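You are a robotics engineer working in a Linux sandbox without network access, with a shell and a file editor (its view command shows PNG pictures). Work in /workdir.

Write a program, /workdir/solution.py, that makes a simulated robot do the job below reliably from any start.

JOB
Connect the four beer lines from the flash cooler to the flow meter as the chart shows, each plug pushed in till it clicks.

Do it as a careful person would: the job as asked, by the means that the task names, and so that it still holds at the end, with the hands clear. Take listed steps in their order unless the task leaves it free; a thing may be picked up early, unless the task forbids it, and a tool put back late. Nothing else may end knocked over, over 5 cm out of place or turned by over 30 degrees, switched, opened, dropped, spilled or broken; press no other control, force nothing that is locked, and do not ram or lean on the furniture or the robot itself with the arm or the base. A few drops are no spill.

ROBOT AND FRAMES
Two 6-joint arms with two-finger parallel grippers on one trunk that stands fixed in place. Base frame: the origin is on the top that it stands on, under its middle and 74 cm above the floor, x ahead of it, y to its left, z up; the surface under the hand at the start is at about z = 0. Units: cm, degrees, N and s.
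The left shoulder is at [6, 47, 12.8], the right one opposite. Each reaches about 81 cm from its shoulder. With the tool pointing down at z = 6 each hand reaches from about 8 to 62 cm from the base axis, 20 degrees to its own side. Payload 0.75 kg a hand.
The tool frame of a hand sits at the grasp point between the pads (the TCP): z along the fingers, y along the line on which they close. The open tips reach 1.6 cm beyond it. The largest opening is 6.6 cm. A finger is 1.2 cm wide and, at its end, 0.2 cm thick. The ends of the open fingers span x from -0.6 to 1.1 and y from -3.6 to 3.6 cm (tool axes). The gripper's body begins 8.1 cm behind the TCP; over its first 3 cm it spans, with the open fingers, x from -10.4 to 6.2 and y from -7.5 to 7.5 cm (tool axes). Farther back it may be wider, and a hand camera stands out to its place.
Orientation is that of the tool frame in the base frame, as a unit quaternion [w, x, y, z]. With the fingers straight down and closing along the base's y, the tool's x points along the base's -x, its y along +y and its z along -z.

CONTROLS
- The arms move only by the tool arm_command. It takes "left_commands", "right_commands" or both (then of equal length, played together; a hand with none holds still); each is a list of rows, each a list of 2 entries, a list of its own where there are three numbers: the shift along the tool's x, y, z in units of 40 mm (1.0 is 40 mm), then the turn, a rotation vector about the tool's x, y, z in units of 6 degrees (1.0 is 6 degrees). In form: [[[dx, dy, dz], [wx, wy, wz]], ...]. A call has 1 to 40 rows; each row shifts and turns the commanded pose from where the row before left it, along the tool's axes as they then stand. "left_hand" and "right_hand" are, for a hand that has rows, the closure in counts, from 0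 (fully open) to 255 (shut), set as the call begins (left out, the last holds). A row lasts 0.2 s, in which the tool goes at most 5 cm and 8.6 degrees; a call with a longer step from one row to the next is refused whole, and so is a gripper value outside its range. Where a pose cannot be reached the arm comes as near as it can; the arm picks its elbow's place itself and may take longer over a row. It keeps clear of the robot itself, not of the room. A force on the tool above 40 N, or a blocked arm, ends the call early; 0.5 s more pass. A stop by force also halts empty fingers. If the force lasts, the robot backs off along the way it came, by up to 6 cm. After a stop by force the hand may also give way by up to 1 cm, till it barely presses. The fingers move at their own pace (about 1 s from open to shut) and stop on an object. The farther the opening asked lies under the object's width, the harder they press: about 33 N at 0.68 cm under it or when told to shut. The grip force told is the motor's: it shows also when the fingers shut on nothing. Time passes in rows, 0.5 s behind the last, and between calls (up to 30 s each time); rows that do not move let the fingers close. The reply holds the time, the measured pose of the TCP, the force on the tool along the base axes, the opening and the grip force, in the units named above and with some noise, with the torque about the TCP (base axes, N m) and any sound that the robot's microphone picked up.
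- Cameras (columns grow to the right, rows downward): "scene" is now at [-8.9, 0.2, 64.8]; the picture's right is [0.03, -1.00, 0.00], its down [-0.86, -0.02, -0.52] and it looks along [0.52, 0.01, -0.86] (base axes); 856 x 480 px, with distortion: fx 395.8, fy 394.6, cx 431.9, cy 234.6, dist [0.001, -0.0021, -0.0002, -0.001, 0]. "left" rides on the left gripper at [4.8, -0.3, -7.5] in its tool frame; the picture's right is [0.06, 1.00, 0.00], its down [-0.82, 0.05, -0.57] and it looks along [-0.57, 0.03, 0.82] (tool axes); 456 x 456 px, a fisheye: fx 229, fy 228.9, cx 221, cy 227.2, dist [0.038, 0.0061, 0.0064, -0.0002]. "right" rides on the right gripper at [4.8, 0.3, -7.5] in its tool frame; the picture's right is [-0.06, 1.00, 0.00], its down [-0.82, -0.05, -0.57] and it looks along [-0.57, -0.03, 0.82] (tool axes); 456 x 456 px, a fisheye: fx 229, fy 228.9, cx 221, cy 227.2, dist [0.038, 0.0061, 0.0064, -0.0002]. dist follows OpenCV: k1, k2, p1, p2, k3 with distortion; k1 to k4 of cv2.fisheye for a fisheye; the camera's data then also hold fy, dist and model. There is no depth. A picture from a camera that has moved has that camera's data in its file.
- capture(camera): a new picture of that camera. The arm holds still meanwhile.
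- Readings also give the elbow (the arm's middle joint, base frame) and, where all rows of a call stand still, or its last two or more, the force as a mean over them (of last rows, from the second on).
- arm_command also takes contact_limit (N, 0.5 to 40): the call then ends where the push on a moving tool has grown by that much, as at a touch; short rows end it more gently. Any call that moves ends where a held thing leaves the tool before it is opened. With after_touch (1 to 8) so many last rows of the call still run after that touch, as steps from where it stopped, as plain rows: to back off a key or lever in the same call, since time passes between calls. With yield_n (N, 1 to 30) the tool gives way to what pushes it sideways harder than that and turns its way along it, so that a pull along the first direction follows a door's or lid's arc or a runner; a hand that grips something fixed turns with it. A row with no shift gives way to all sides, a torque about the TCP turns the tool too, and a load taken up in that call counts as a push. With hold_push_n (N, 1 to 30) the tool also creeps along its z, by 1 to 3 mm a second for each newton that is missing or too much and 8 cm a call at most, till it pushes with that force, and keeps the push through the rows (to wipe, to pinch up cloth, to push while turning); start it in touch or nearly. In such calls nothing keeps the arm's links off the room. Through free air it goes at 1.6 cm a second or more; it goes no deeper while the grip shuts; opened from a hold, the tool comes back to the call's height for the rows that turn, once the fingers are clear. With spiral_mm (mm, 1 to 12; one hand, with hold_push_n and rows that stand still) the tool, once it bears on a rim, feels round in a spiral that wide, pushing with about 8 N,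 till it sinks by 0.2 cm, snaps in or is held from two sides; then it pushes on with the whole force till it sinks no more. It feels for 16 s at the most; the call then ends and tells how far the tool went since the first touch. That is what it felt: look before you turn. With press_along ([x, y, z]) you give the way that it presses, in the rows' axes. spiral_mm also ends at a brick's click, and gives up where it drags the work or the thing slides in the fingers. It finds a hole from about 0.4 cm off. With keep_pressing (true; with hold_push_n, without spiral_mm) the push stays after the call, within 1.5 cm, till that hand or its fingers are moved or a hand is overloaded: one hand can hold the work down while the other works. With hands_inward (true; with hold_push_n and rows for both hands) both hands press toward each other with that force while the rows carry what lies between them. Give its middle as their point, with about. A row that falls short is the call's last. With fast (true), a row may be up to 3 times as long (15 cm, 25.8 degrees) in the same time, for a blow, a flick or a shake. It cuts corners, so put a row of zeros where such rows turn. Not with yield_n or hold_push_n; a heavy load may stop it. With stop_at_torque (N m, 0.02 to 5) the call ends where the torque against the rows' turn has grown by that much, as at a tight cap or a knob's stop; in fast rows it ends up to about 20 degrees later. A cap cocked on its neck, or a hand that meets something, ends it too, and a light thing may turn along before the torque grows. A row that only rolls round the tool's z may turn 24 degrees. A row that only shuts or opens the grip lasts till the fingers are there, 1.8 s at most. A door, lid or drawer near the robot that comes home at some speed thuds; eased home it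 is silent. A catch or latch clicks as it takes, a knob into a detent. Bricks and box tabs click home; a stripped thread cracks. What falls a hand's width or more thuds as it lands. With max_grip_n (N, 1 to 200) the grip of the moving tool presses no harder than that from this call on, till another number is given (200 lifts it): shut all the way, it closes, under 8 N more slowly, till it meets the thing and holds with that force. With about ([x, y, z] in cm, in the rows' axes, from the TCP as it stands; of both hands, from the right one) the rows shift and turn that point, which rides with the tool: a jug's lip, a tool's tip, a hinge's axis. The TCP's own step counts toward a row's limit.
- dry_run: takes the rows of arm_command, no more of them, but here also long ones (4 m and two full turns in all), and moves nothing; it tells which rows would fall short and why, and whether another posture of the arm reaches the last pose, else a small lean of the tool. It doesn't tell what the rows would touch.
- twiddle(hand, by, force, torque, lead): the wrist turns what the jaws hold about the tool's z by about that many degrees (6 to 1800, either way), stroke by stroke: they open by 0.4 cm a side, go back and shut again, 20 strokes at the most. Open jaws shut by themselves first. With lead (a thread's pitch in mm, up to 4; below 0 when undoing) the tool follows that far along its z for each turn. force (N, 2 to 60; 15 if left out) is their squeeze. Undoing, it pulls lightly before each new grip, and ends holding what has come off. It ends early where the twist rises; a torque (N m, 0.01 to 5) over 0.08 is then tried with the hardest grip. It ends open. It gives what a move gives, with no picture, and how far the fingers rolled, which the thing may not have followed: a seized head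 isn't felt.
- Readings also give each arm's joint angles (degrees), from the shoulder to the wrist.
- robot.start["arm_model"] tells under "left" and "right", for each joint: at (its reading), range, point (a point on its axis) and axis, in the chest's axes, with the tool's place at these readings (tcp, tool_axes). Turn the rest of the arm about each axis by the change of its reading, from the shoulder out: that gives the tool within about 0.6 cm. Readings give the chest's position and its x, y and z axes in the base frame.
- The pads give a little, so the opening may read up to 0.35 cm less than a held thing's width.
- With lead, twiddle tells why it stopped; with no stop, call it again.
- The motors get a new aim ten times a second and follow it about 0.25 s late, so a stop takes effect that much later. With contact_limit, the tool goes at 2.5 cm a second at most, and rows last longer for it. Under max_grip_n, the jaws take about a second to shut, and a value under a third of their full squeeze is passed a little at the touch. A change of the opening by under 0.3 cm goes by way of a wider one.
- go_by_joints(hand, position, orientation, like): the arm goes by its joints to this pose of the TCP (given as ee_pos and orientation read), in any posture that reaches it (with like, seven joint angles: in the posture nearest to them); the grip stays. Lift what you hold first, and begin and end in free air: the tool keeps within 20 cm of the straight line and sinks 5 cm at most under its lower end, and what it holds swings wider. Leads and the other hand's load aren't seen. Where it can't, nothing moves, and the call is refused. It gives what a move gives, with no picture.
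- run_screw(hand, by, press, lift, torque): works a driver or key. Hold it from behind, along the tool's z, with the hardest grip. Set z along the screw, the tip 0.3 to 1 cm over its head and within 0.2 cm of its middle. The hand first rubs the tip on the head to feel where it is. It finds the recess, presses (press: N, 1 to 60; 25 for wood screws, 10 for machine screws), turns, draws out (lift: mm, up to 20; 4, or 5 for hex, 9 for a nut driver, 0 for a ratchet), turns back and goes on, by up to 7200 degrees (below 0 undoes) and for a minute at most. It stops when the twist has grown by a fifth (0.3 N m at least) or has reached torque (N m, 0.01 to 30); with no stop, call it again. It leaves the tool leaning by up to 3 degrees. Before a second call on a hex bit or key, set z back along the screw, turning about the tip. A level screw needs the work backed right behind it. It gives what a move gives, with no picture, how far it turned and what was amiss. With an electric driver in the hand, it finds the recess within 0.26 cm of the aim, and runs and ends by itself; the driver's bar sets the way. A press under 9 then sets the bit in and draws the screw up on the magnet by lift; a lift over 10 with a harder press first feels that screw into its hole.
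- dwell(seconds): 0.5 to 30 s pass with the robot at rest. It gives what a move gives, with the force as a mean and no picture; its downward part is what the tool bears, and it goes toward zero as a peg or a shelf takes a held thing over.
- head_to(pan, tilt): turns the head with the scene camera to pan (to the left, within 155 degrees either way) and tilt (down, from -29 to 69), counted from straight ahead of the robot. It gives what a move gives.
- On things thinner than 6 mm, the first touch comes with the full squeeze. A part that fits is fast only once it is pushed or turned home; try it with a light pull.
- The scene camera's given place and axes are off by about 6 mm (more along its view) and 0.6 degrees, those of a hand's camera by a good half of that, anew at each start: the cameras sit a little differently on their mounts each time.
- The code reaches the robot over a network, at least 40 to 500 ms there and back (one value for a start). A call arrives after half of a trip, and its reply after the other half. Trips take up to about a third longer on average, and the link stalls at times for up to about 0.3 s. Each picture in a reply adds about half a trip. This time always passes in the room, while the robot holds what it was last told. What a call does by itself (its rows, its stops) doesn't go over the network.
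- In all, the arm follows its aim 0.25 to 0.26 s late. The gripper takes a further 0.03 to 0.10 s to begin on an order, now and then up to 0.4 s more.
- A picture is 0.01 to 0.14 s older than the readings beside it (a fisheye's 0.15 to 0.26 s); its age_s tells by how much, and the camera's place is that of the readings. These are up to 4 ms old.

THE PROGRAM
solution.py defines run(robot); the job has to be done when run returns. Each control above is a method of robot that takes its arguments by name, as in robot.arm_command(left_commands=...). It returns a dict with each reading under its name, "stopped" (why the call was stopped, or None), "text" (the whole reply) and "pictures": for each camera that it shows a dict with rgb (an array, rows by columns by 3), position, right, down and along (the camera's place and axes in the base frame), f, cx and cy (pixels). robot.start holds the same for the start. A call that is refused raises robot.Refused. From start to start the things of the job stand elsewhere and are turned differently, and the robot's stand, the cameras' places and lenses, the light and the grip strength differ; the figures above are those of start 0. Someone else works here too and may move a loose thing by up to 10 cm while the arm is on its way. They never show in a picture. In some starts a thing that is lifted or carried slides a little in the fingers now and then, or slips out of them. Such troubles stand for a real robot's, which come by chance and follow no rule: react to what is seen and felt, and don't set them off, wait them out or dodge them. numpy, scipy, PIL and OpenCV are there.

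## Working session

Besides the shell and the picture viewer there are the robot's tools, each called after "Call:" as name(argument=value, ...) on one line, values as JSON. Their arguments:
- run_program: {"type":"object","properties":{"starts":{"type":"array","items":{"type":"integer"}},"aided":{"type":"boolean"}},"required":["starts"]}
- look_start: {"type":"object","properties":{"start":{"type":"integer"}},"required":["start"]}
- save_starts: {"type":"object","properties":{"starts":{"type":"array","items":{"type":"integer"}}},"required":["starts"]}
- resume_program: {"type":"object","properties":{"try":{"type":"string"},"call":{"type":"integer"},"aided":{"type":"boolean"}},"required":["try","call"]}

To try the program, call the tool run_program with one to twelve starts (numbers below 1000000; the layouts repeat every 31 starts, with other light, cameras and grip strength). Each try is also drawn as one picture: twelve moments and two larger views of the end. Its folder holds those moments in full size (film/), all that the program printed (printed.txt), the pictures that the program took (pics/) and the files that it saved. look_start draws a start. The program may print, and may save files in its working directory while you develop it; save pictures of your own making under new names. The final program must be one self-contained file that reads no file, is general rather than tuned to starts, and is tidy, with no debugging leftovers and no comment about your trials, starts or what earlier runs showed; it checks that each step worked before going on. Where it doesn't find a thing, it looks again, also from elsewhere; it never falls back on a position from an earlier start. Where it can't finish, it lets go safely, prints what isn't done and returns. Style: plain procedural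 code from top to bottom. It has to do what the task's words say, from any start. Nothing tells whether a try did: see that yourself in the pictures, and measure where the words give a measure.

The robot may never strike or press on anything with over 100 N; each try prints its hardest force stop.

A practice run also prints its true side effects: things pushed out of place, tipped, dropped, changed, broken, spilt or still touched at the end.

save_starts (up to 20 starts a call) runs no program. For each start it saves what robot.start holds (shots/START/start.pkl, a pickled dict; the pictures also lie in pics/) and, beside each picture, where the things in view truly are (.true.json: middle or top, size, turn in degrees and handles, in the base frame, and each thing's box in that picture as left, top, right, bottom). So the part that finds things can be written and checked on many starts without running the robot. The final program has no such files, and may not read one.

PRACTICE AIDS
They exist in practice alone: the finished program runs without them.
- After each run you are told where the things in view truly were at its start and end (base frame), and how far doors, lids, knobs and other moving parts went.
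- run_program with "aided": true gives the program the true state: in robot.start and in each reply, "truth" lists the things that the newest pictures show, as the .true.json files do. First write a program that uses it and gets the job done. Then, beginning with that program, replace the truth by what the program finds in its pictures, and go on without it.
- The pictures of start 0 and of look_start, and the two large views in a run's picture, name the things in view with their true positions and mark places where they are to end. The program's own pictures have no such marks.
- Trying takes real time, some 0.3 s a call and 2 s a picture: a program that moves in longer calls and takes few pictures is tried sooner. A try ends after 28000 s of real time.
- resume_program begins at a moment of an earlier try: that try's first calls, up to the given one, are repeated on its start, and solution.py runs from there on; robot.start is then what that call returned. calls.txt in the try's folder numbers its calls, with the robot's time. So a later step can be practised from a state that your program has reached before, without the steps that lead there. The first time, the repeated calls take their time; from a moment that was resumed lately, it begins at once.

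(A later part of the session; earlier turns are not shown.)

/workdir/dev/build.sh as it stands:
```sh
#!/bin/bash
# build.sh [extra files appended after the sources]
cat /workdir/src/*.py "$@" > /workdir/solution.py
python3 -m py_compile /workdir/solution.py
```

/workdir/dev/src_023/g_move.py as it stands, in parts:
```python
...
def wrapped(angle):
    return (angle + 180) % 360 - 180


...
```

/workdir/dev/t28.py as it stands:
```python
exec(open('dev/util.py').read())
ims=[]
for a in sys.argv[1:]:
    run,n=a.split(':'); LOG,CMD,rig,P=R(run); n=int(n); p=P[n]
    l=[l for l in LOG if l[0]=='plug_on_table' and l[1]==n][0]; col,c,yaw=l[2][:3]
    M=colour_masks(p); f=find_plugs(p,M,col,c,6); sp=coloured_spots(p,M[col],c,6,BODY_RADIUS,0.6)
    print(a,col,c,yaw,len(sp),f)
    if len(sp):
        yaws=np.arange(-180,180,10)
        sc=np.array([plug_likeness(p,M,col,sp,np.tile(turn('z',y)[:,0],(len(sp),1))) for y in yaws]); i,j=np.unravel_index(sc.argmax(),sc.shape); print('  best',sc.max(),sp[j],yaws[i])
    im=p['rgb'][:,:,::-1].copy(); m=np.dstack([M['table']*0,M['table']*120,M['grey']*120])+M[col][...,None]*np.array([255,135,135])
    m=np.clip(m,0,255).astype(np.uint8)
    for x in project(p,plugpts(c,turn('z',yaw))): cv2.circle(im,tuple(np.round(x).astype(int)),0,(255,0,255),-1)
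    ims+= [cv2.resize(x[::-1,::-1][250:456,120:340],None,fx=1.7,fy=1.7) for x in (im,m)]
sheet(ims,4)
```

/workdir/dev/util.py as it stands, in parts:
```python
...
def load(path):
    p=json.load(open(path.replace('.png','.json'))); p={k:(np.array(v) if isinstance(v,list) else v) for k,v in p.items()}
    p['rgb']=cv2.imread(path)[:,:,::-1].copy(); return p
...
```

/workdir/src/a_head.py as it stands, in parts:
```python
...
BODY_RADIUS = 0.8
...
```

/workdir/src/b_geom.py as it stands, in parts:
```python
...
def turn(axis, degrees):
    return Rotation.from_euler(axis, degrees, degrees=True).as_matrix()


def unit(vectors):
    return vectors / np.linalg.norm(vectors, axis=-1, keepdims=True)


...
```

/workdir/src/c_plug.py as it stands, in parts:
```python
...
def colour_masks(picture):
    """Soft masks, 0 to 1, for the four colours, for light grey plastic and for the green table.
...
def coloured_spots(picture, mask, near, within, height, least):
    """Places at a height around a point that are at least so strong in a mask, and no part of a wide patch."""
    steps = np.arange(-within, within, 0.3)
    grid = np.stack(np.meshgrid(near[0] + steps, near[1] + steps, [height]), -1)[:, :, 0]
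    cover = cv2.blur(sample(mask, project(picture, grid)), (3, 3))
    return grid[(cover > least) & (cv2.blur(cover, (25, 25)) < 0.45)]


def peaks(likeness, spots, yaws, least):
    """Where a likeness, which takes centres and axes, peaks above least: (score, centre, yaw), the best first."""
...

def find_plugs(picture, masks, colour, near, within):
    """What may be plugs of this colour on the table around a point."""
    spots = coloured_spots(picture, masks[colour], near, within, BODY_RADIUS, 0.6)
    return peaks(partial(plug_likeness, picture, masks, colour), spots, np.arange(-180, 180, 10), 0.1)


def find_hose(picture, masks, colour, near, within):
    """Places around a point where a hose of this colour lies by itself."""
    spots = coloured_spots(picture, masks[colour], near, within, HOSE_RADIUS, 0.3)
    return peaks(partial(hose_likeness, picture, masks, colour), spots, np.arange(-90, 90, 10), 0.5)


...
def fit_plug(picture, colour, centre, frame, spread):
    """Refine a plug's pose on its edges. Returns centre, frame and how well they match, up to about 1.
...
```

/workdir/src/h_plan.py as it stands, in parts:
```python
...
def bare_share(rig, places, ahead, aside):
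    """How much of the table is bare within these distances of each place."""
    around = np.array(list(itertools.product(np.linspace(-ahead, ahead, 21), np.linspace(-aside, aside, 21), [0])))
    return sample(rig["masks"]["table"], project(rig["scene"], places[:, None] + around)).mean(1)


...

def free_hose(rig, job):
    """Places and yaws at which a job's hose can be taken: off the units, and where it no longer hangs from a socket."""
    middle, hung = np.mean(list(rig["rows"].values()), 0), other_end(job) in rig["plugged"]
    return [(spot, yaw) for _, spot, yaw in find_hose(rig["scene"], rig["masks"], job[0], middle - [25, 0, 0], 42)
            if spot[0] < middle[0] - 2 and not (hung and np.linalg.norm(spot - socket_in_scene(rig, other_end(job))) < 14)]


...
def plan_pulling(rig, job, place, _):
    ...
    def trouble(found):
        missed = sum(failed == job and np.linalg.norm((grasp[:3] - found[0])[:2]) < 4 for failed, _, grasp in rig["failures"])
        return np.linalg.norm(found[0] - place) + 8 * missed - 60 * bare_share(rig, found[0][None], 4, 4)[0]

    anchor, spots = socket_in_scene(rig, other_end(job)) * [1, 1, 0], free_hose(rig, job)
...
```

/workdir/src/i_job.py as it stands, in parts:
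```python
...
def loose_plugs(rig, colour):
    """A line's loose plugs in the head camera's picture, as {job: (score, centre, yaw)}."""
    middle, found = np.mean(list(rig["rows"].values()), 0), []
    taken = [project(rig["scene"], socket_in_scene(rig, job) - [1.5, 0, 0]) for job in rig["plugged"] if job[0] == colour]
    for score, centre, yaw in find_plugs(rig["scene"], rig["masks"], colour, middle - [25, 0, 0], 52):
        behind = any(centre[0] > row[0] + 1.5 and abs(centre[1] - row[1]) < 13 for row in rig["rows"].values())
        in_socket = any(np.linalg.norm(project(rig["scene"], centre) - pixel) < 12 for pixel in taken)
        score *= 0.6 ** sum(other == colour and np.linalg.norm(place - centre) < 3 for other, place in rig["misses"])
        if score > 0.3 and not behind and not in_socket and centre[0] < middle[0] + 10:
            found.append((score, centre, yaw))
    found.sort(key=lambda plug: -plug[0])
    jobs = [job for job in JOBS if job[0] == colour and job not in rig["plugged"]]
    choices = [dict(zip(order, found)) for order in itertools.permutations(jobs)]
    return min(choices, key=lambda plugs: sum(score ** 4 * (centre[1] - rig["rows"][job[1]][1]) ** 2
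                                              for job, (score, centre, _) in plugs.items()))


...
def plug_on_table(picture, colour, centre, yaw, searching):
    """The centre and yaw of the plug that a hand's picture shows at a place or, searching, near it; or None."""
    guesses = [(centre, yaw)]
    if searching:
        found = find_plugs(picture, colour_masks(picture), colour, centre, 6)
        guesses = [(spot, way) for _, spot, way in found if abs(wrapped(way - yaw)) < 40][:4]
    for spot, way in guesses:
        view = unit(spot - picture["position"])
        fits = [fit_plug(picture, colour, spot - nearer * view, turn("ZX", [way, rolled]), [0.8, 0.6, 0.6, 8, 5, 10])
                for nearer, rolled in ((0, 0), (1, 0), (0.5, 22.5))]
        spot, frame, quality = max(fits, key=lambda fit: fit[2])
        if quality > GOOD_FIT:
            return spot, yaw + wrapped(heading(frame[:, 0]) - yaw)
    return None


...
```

```bash
cd /workdir; python3 dev/t28.py 024_start136:28 022_start72:631 022_start72:640 024_start132:338; cp dev/a.png dev/b.png; cat dev/scenes.py; python3 dev/scenes.py 024_start132:329 024_start132:358 024_start132:445 022_start72:628
```

```text
024_start136:28 white [48.12 40.38  0.8 ] 80.0 73 [(0.5333333611488342, array([48.42, 40.08,  0.8 ]), -100.0)]
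  best 0.53333336 [48.42 40.08  0.8 ] -100
022_start72:631 white [40.52 -3.84  0.8 ] 10.0 127 [(0.7273313403129578, array([41.12, -3.54,  0.8 ]), -170.0), (0.1474674642086029, array([36.62, -4.44,  0.8 ]), -170.0), (0.10347491502761841, array([44.72, -3.24,  0.8 ]), 20.0)]
  best 0.72733134 [41.12 -3.54  0.8 ] -170
022_start72:640 white [41.12 -4.38  0.8 ] 10.0 155 [(0.75, array([42.32, -4.68,  0.8 ]), -180.0), (0.32246822118759155, array([45.62, -4.08,  0.8 ]), 0.0)]
  best 0.75 [42.32 -4.68  0.8 ] -180
024_start132:338 white [ 33.65 -11.3    0.8 ] -180.0 94 [(0.4439091980457306, array([ 33.05, -12.5 ,   0.8 ]), 170.0), (0.39592623710632324, array([ 37.55, -13.4 ,   0.8 ]), -180.0), (0.2328711599111557, array([ 29.75, -11.3 ,   0.8 ]), 150.0)]
  best 0.4439092 [ 33.05 -12.5    0.8 ] 170
exec(open('dev/util.py').read())
# scenes.py run:n ...   crops of the head camera's pictures (n = call number, or nearest later scene picture)
ims=[]
for a in sys.argv[1:]:
    run,n=a.split(':'); LOG,CMD,rig,P=R(run); ks=[k for k,p in P.items() if p['cam']=='scene']
    k=next((k for k in ks if k>=int(n)),ks[-1]); p=P[k]
    im=p['rgb'][20:480,130:760,::-1].copy(); im=(255*(im/255.)**0.8).astype(np.uint8)
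    im=cv2.resize(im,None,fx=1.2,fy=1.2,interpolation=cv2.INTER_CUBIC); cv2.putText(im,'%s %d'%(run,k),(3,15),0,.6,(0,255,255),2); ims.append(im)
sheet(ims,2)
```

View /workdir/dev/b.png

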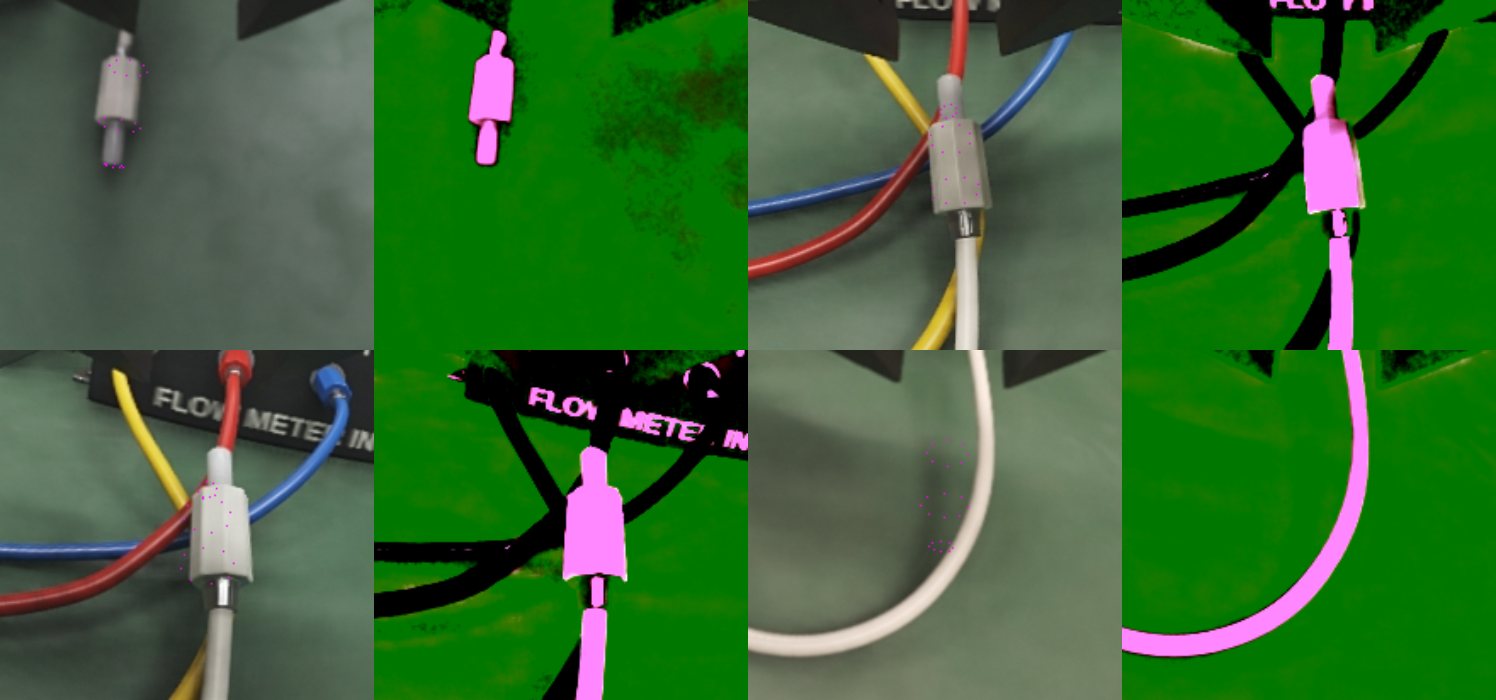

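View /workdir/dev/a.png

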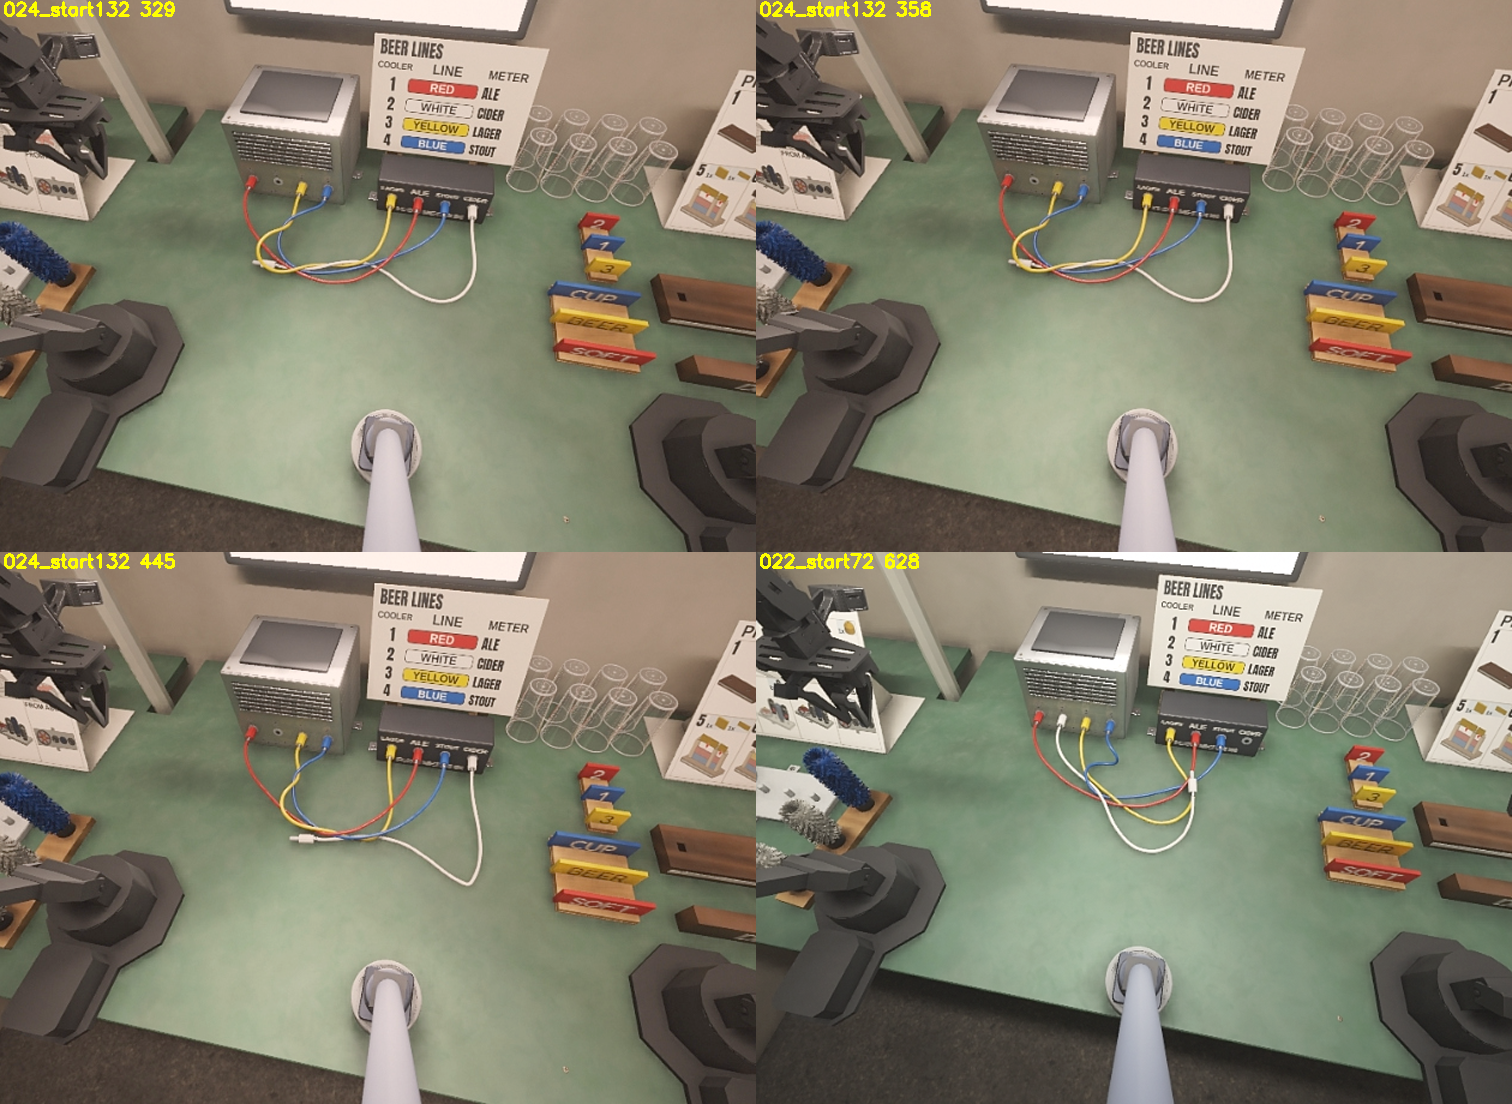

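```bash
cd /workdir; cat > dev/c9.py <<'E'
exec(open('dev/util.py').read())
S=pickle.load(open('dev/firsts.pkl','rb'))
def best(p,col,spot,way):
    view = unit(spot - p["position"])
    return max([fit_plug(p, col, spot - nearer * view, turn("ZX", [way, rolled]), [0.8, 0.6, 0.6, 8, 5, 10]) for nearer, rolled in ((0, 0), (1, 0), (0.5, 22.5))],key=lambda f:f[2])
k=0
for s in S:
    if s['kind']!='plug_on_table' or s['args'][0]!='white': continue
    k+=1
    if s['res'] is not None and k%5: continue
    p=dict(s['p']); p['rgb']=cv2.imdecode(p['png'],1); col,c,yaw=s['args'][:3]; M=colour_masks(p)
    sp=coloured_spots(p,M[col],c,6,BODY_RADIUS,0.6); o=[]
    for y in (yaw,yaw+180):
        f=peaks(partial(plug_likeness,p,M,col),sp,y+np.arange(-30,31,10),0.1)
        o.append('%.2f q %.2f'%(f[0][0],best(p,col,*f[0][1:])[2]) if f else '-')
    print(s['run'],s['n'],s['res'] is not None,o,flush=True)
E
python3 dev/c9.py
```

```text
019_start36 155 True ['1.00 q 0.64', '0.36 q 0.49']
019_start41 48 True ['0.89 q 0.64', '0.41 q 0.54']
019_start41 468 True ['1.00 q 0.61', '0.56 q 0.52']
019_start51 193 True ['1.00 q 0.63', '0.47 q 0.58']
019_start58 177 True ['0.98 q 0.64', '0.48 q 0.53']
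022_start59 183 True ['0.99 q 0.63', '0.56 q 0.53']
022_start62 466 True ['0.53 q 0.58', '0.23 q 0.43']
022_start72 225 True ['0.88 q 0.62', '0.45 q 0.53']
022_start72 631 False ['0.57 q 0.47', '0.73 q 0.39']
022_start72 640 False ['0.58 q 0.44', '0.75 q 0.36']
022_start76 113 True ['1.00 q 0.62', '0.68 q 0.56']
022_start81 244 True ['1.00 q 0.61', '0.51 q 0.54']
023_start103 54 True ['1.00 q 0.62', '0.47 q 0.56']
023_start112 113 True ['0.85 q 0.61', '0.35 q 0.49']
023_start119 70 True ['0.67 q 0.57', '0.23 q 0.47']
023_start121 54 True ['1.00 q 0.62', '0.49 q 0.49']
023_start95 98 True ['0.50 q 0.62', '0.21 q 0.50']
024_start125 124 True ['0.97 q 0.62', '0.47 q 0.54']
024_start131 337 True ['0.97 q 0.62', '0.53 q 0.49']
024_start132 338 False ['0.44 q 0.33', '0.34 q 0.32']
024_start132 494 True ['0.88 q 0.65', '0.46 q 0.54']
024_start135 54 True ['1.00 q 0.62', '0.75 q 0.49']
024_start136 28 False ['0.53 q 0.57', '0.53 q 0.58']
024_start136 107 True ['0.88 q 0.62', '0.43 q 0.56']
024_start139 109 True ['0.93 q 0.62', '0.64 q 0.53']
024_start145 182 True ['1.00 q 0.59', '0.54 q 0.53']
024_start146 73 False ['0.49 q 0.62', '0.18 q 0.47']
024_start146 1114 True ['0.96 q 0.67', '0.36 q 0.55']
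024_start146 1434 False ['0.48 q 0.66', '0.21 q 0.51']
024_start146 1638 False ['0.69 q 0.65', '0.33 q 0.50']
024_start146 1647 False ['0.66 q 0.64', '0.37 q 0.51']
024_start146 1656 False ['0.43 q 0.37', '0.28 q 0.27']
024_start146 1980 True ['1.00 q 0.59', '0.53 q 0.56']
024_start146 2006 False ['0.49 q 0.64', '0.23 q 0.48']
024_start146 2015 False ['0.49 q 0.64', '0.23 q 0.48']
024_start146 2077 False ['0.45 q 0.63', '0.21 q 0.50']
024_start146 2086 False ['0.44 q 0.64', '0.21 q 0.51']
024_start146 2095 True ['0.97 q 0.57', '0.47 q 0.48']
024_start146 2518 False ['0.48 q 0.65', '0.22 q 0.50']
```

```bash
cd /workdir; python3 - <<'E'
p='/workdir/src/c_plug.py'; s=open(p).read()
s=s.replace('''def find_plugs(picture, masks, colour, near, within):
    """What may be plugs of this colour on the table around a point."""''','''def find_plugs(picture, masks, colour, near, within, yaws=range(-180, 180, 10)):
    """What may be plugs of this colour on the table around a point, each at one of these yaws."""''')
s=s.replace("spots, np.arange(-180, 180, 10), 0.1)","spots, yaws, 0.1)")
s=s.replace("spots, np.arange(-90, 90, 10), 0.5)","spots, range(-90, 90, 10), 0.5)")
open(p,'w').write(s)
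p='/workdir/src/i_job.py'; s=open(p).read()
s=s.replace('''        found = find_plugs(picture, colour_masks(picture), colour, centre, 6)
        guesses = [(spot, way) for _, spot, way in found if abs(wrapped(way - yaw)) < 40][:4]
''','''        found = find_plugs(picture, colour_masks(picture), colour, centre, 6, yaw + np.arange(-30, 31, 10))
        guesses = [(spot, way) for _, spot, way in found[:4]]
''')
s=s.replace('''        score *= 0.6 ** sum(other == colour and np.linalg.norm(place - centre) < 3 for other, place in rig["misses"])
''','''        score *= 0.6 ** misses_near(rig, colour, centre)
''')
open(p,'w').write(s)
p='/workdir/src/h_plan.py'; s=open(p).read()
s=s.replace('''def free_hose(rig, job):''','''def misses_near(rig, colour, place):
    """How often a hand's camera has not found what the head camera showed of a line near this place."""
    return sum(other == colour and np.linalg.norm(missed - place) < 3 for other, missed in rig["misses"])


def free_hose(rig, job):''')
s=s.replace('''        missed = sum(failed == job and np.linalg.norm((grasp[:3] - found[0])[:2]) < 4 for failed, _, grasp in rig["failures"])
        return np.linalg.norm(found[0] - place) + 8 * missed - 60 * bare_share(rig, found[0][None], 4, 4)[0]
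''','''        spot = found[0]
        failed = sum(other == job and np.linalg.norm((grasp[:3] - spot)[:2]) < 4 for other, _, grasp in rig["failures"])
        return (np.linalg.norm(spot - place) + 8 * failed + 20 * misses_near(rig, job[0], spot)
                - 60 * bare_share(rig, spot[None], 4, 4)[0])
''')
open(p,'w').write(s)
E
cat > dev/c6.py <<'E'
exec(open('dev/util.py').read())
S=pickle.load(open('dev/firsts.pkl','rb'))
for s in S:
    if s['kind']!='plug_on_table': continue
    p=dict(s['p']); p['rgb']=cv2.imdecode(p['png'],1); col,c,yaw=s['args'][:3]
    g=find_plugs(p,colour_masks(p),col,c,6,yaw+np.arange(-30,31,10))
    if s['res'] is None or not g or np.linalg.norm((g[0][1]-s['res'][0])[:2])>1.3 or g[0][0]<0.3: print(s['run'],s['n'],col,c,yaw,'was',s['res'],'now',plug_on_table(p,col,c,yaw,True),flush=True)
E
python3 dev/c6.py; python3 dev/full.py 024_start132:361 024_start132:382 024_start132:403
```

```text
019_start51 443 yellow [28.91 14.17  0.8 ] -20.0 was None now None
019_start51 498 yellow [33.71  9.67  0.8 ] 160.0 was None now None
019_start51 518 yellow [ 4.31 23.77  0.8 ] -140.0 was None now (array([ 3.59, 22.35,  0.91]), -141.9546612733763)
019_start59 437 yellow [32.53 17.84  0.8 ] -60.0 was None now None
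019_start59 446 yellow [33.13 25.64  0.8 ] -70.0 was None now None
019_start59 515 yellow [30.43 13.04  0.8 ] -50.0 was (array([30.5 , 12.53,  1.25]), -49.17446603935659) now (array([30.4 , 12.62,  1.36]), -49.181213781489475)
022_start72 631 white [40.52 -3.84  0.8 ] 10.0 was None now (array([39.92, -3.96,  1.8 ]), 10.554938534575939)
022_start72 640 white [41.12 -4.38  0.8 ] 10.0 was None now (array([39.92, -4.63,  2.41]), 8.928220752039977)
022_start80 28 yellow [44.07 46.38  0.8 ] 90.0 was None now None
023_start95 448 red [13.49 -7.47  0.8 ] -110.0 was (array([14.19, -8.93,  1.73]), -97.7781007432254) now (array([14.19, -8.93,  1.73]), -97.7781007432254)
024_start132 338 white [ 33.65 -11.3    0.8 ] -180.0 was None now None
024_start135 54 white [43.27 -7.22  0.8 ] -90.0 was (array([43.78, -7.9 ,  1.37]), -91.04705934420184) now (array([43.78, -7.9 ,  1.37]), -91.04705934420184)
024_start136 28 white [48.12 40.38  0.8 ] 80.0 was None now (array([48.33, 40.22,  0.87]), 83.14242446636598)
024_start137 123 white [40.28 45.67  0.8 ] 80.0 was (array([40.97, 46.3 ,  1.48]), 81.35256798419158) now (array([40.97, 46.3 ,  1.48]), 81.35256798419158)
024_start146 73 white [36.94 40.07  0.8 ] 100.0 was None now (array([36.75, 39.48,  0.12]), 105.923813313104)
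024_start146 1434 white [22.24 35.57  0.8 ] 80.0 was None now (array([22.17, 34.46,  0.29]), 82.78628184932603)
024_start146 1638 white [15.34 33.47  0.8 ] 100.0 was None now (array([15.52, 32.34,  0.44]), 110.35667433259155)
024_start146 1647 white [15.34 33.47  0.8 ] 100.0 was None now (array([15.53, 32.28,  0.49]), 110.135834054925)
024_start146 1656 white [24.94 12.77  0.8 ] -70.0 was None now None
024_start146 1910 blue [24.04 13.67  0.8 ] -90.0 was (array([24.72, 12.67,  1.  ]), -76.4086961000337) now (array([24.72, 12.67,  1.  ]), -76.4086961000337)
024_start146 1936 blue [36.34 12.77  0.8 ] -60.0 was None now None
024_start146 1945 blue [36.34 12.77  0.8 ] -60.0 was None now None
024_start146 2006 white [19.84 31.97  0.8 ] 120.0 was None now (array([20.09, 30.49,  0.49]), 123.79442662053901)
024_start146 2015 white [19.84 31.97  0.8 ] 120.0 was None now (array([20.18, 30.42,  0.58]), 123.7782803144284)
024_start146 2077 white [24.64 33.47  0.8 ] 130.0 was None now (array([25.  , 31.86,  0.74]), 127.37828742217812)
024_start146 2086 white [24.64 33.47  0.8 ] 130.0 was None now (array([24.96, 31.89,  0.74]), 127.15086036029862)
024_start146 2518 white [28.54 36.17  0.8 ] 70.0 was None now (array([28.36, 35.12,  0.24]), 75.70128746129356)
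```

View /workdir/dev/a.png

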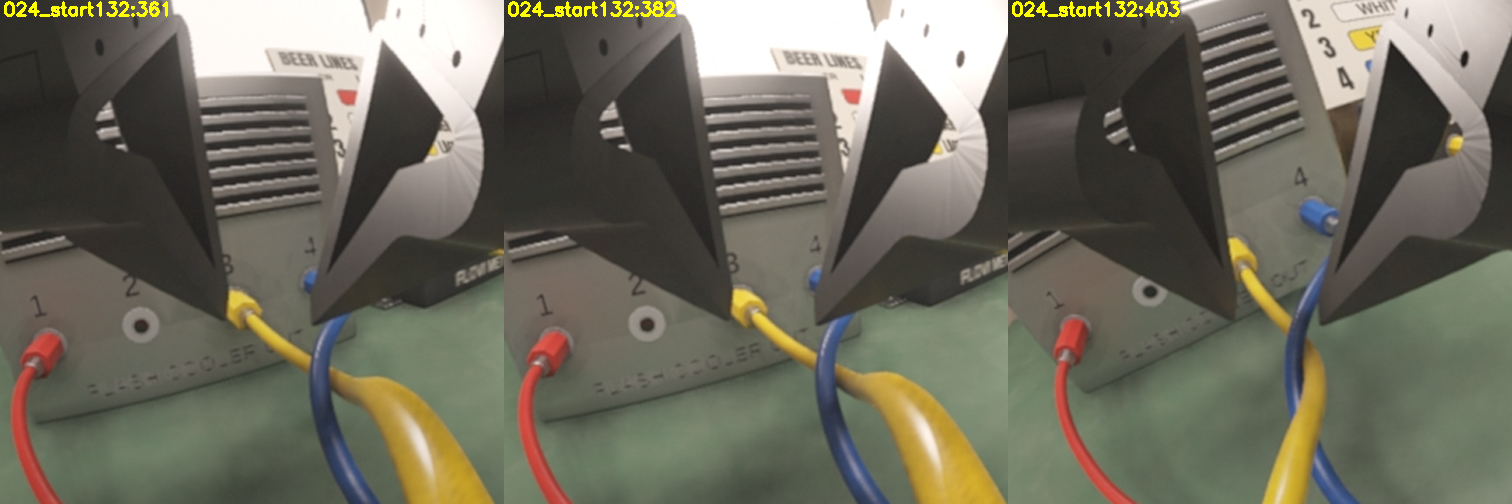

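```bash
cd /workdir; cp -r src dev/src_025; dev/build.sh dev/dbg.py; python3 -m pyflakes solution.py 2>/dev/null | head
```

```text
(no output)
```

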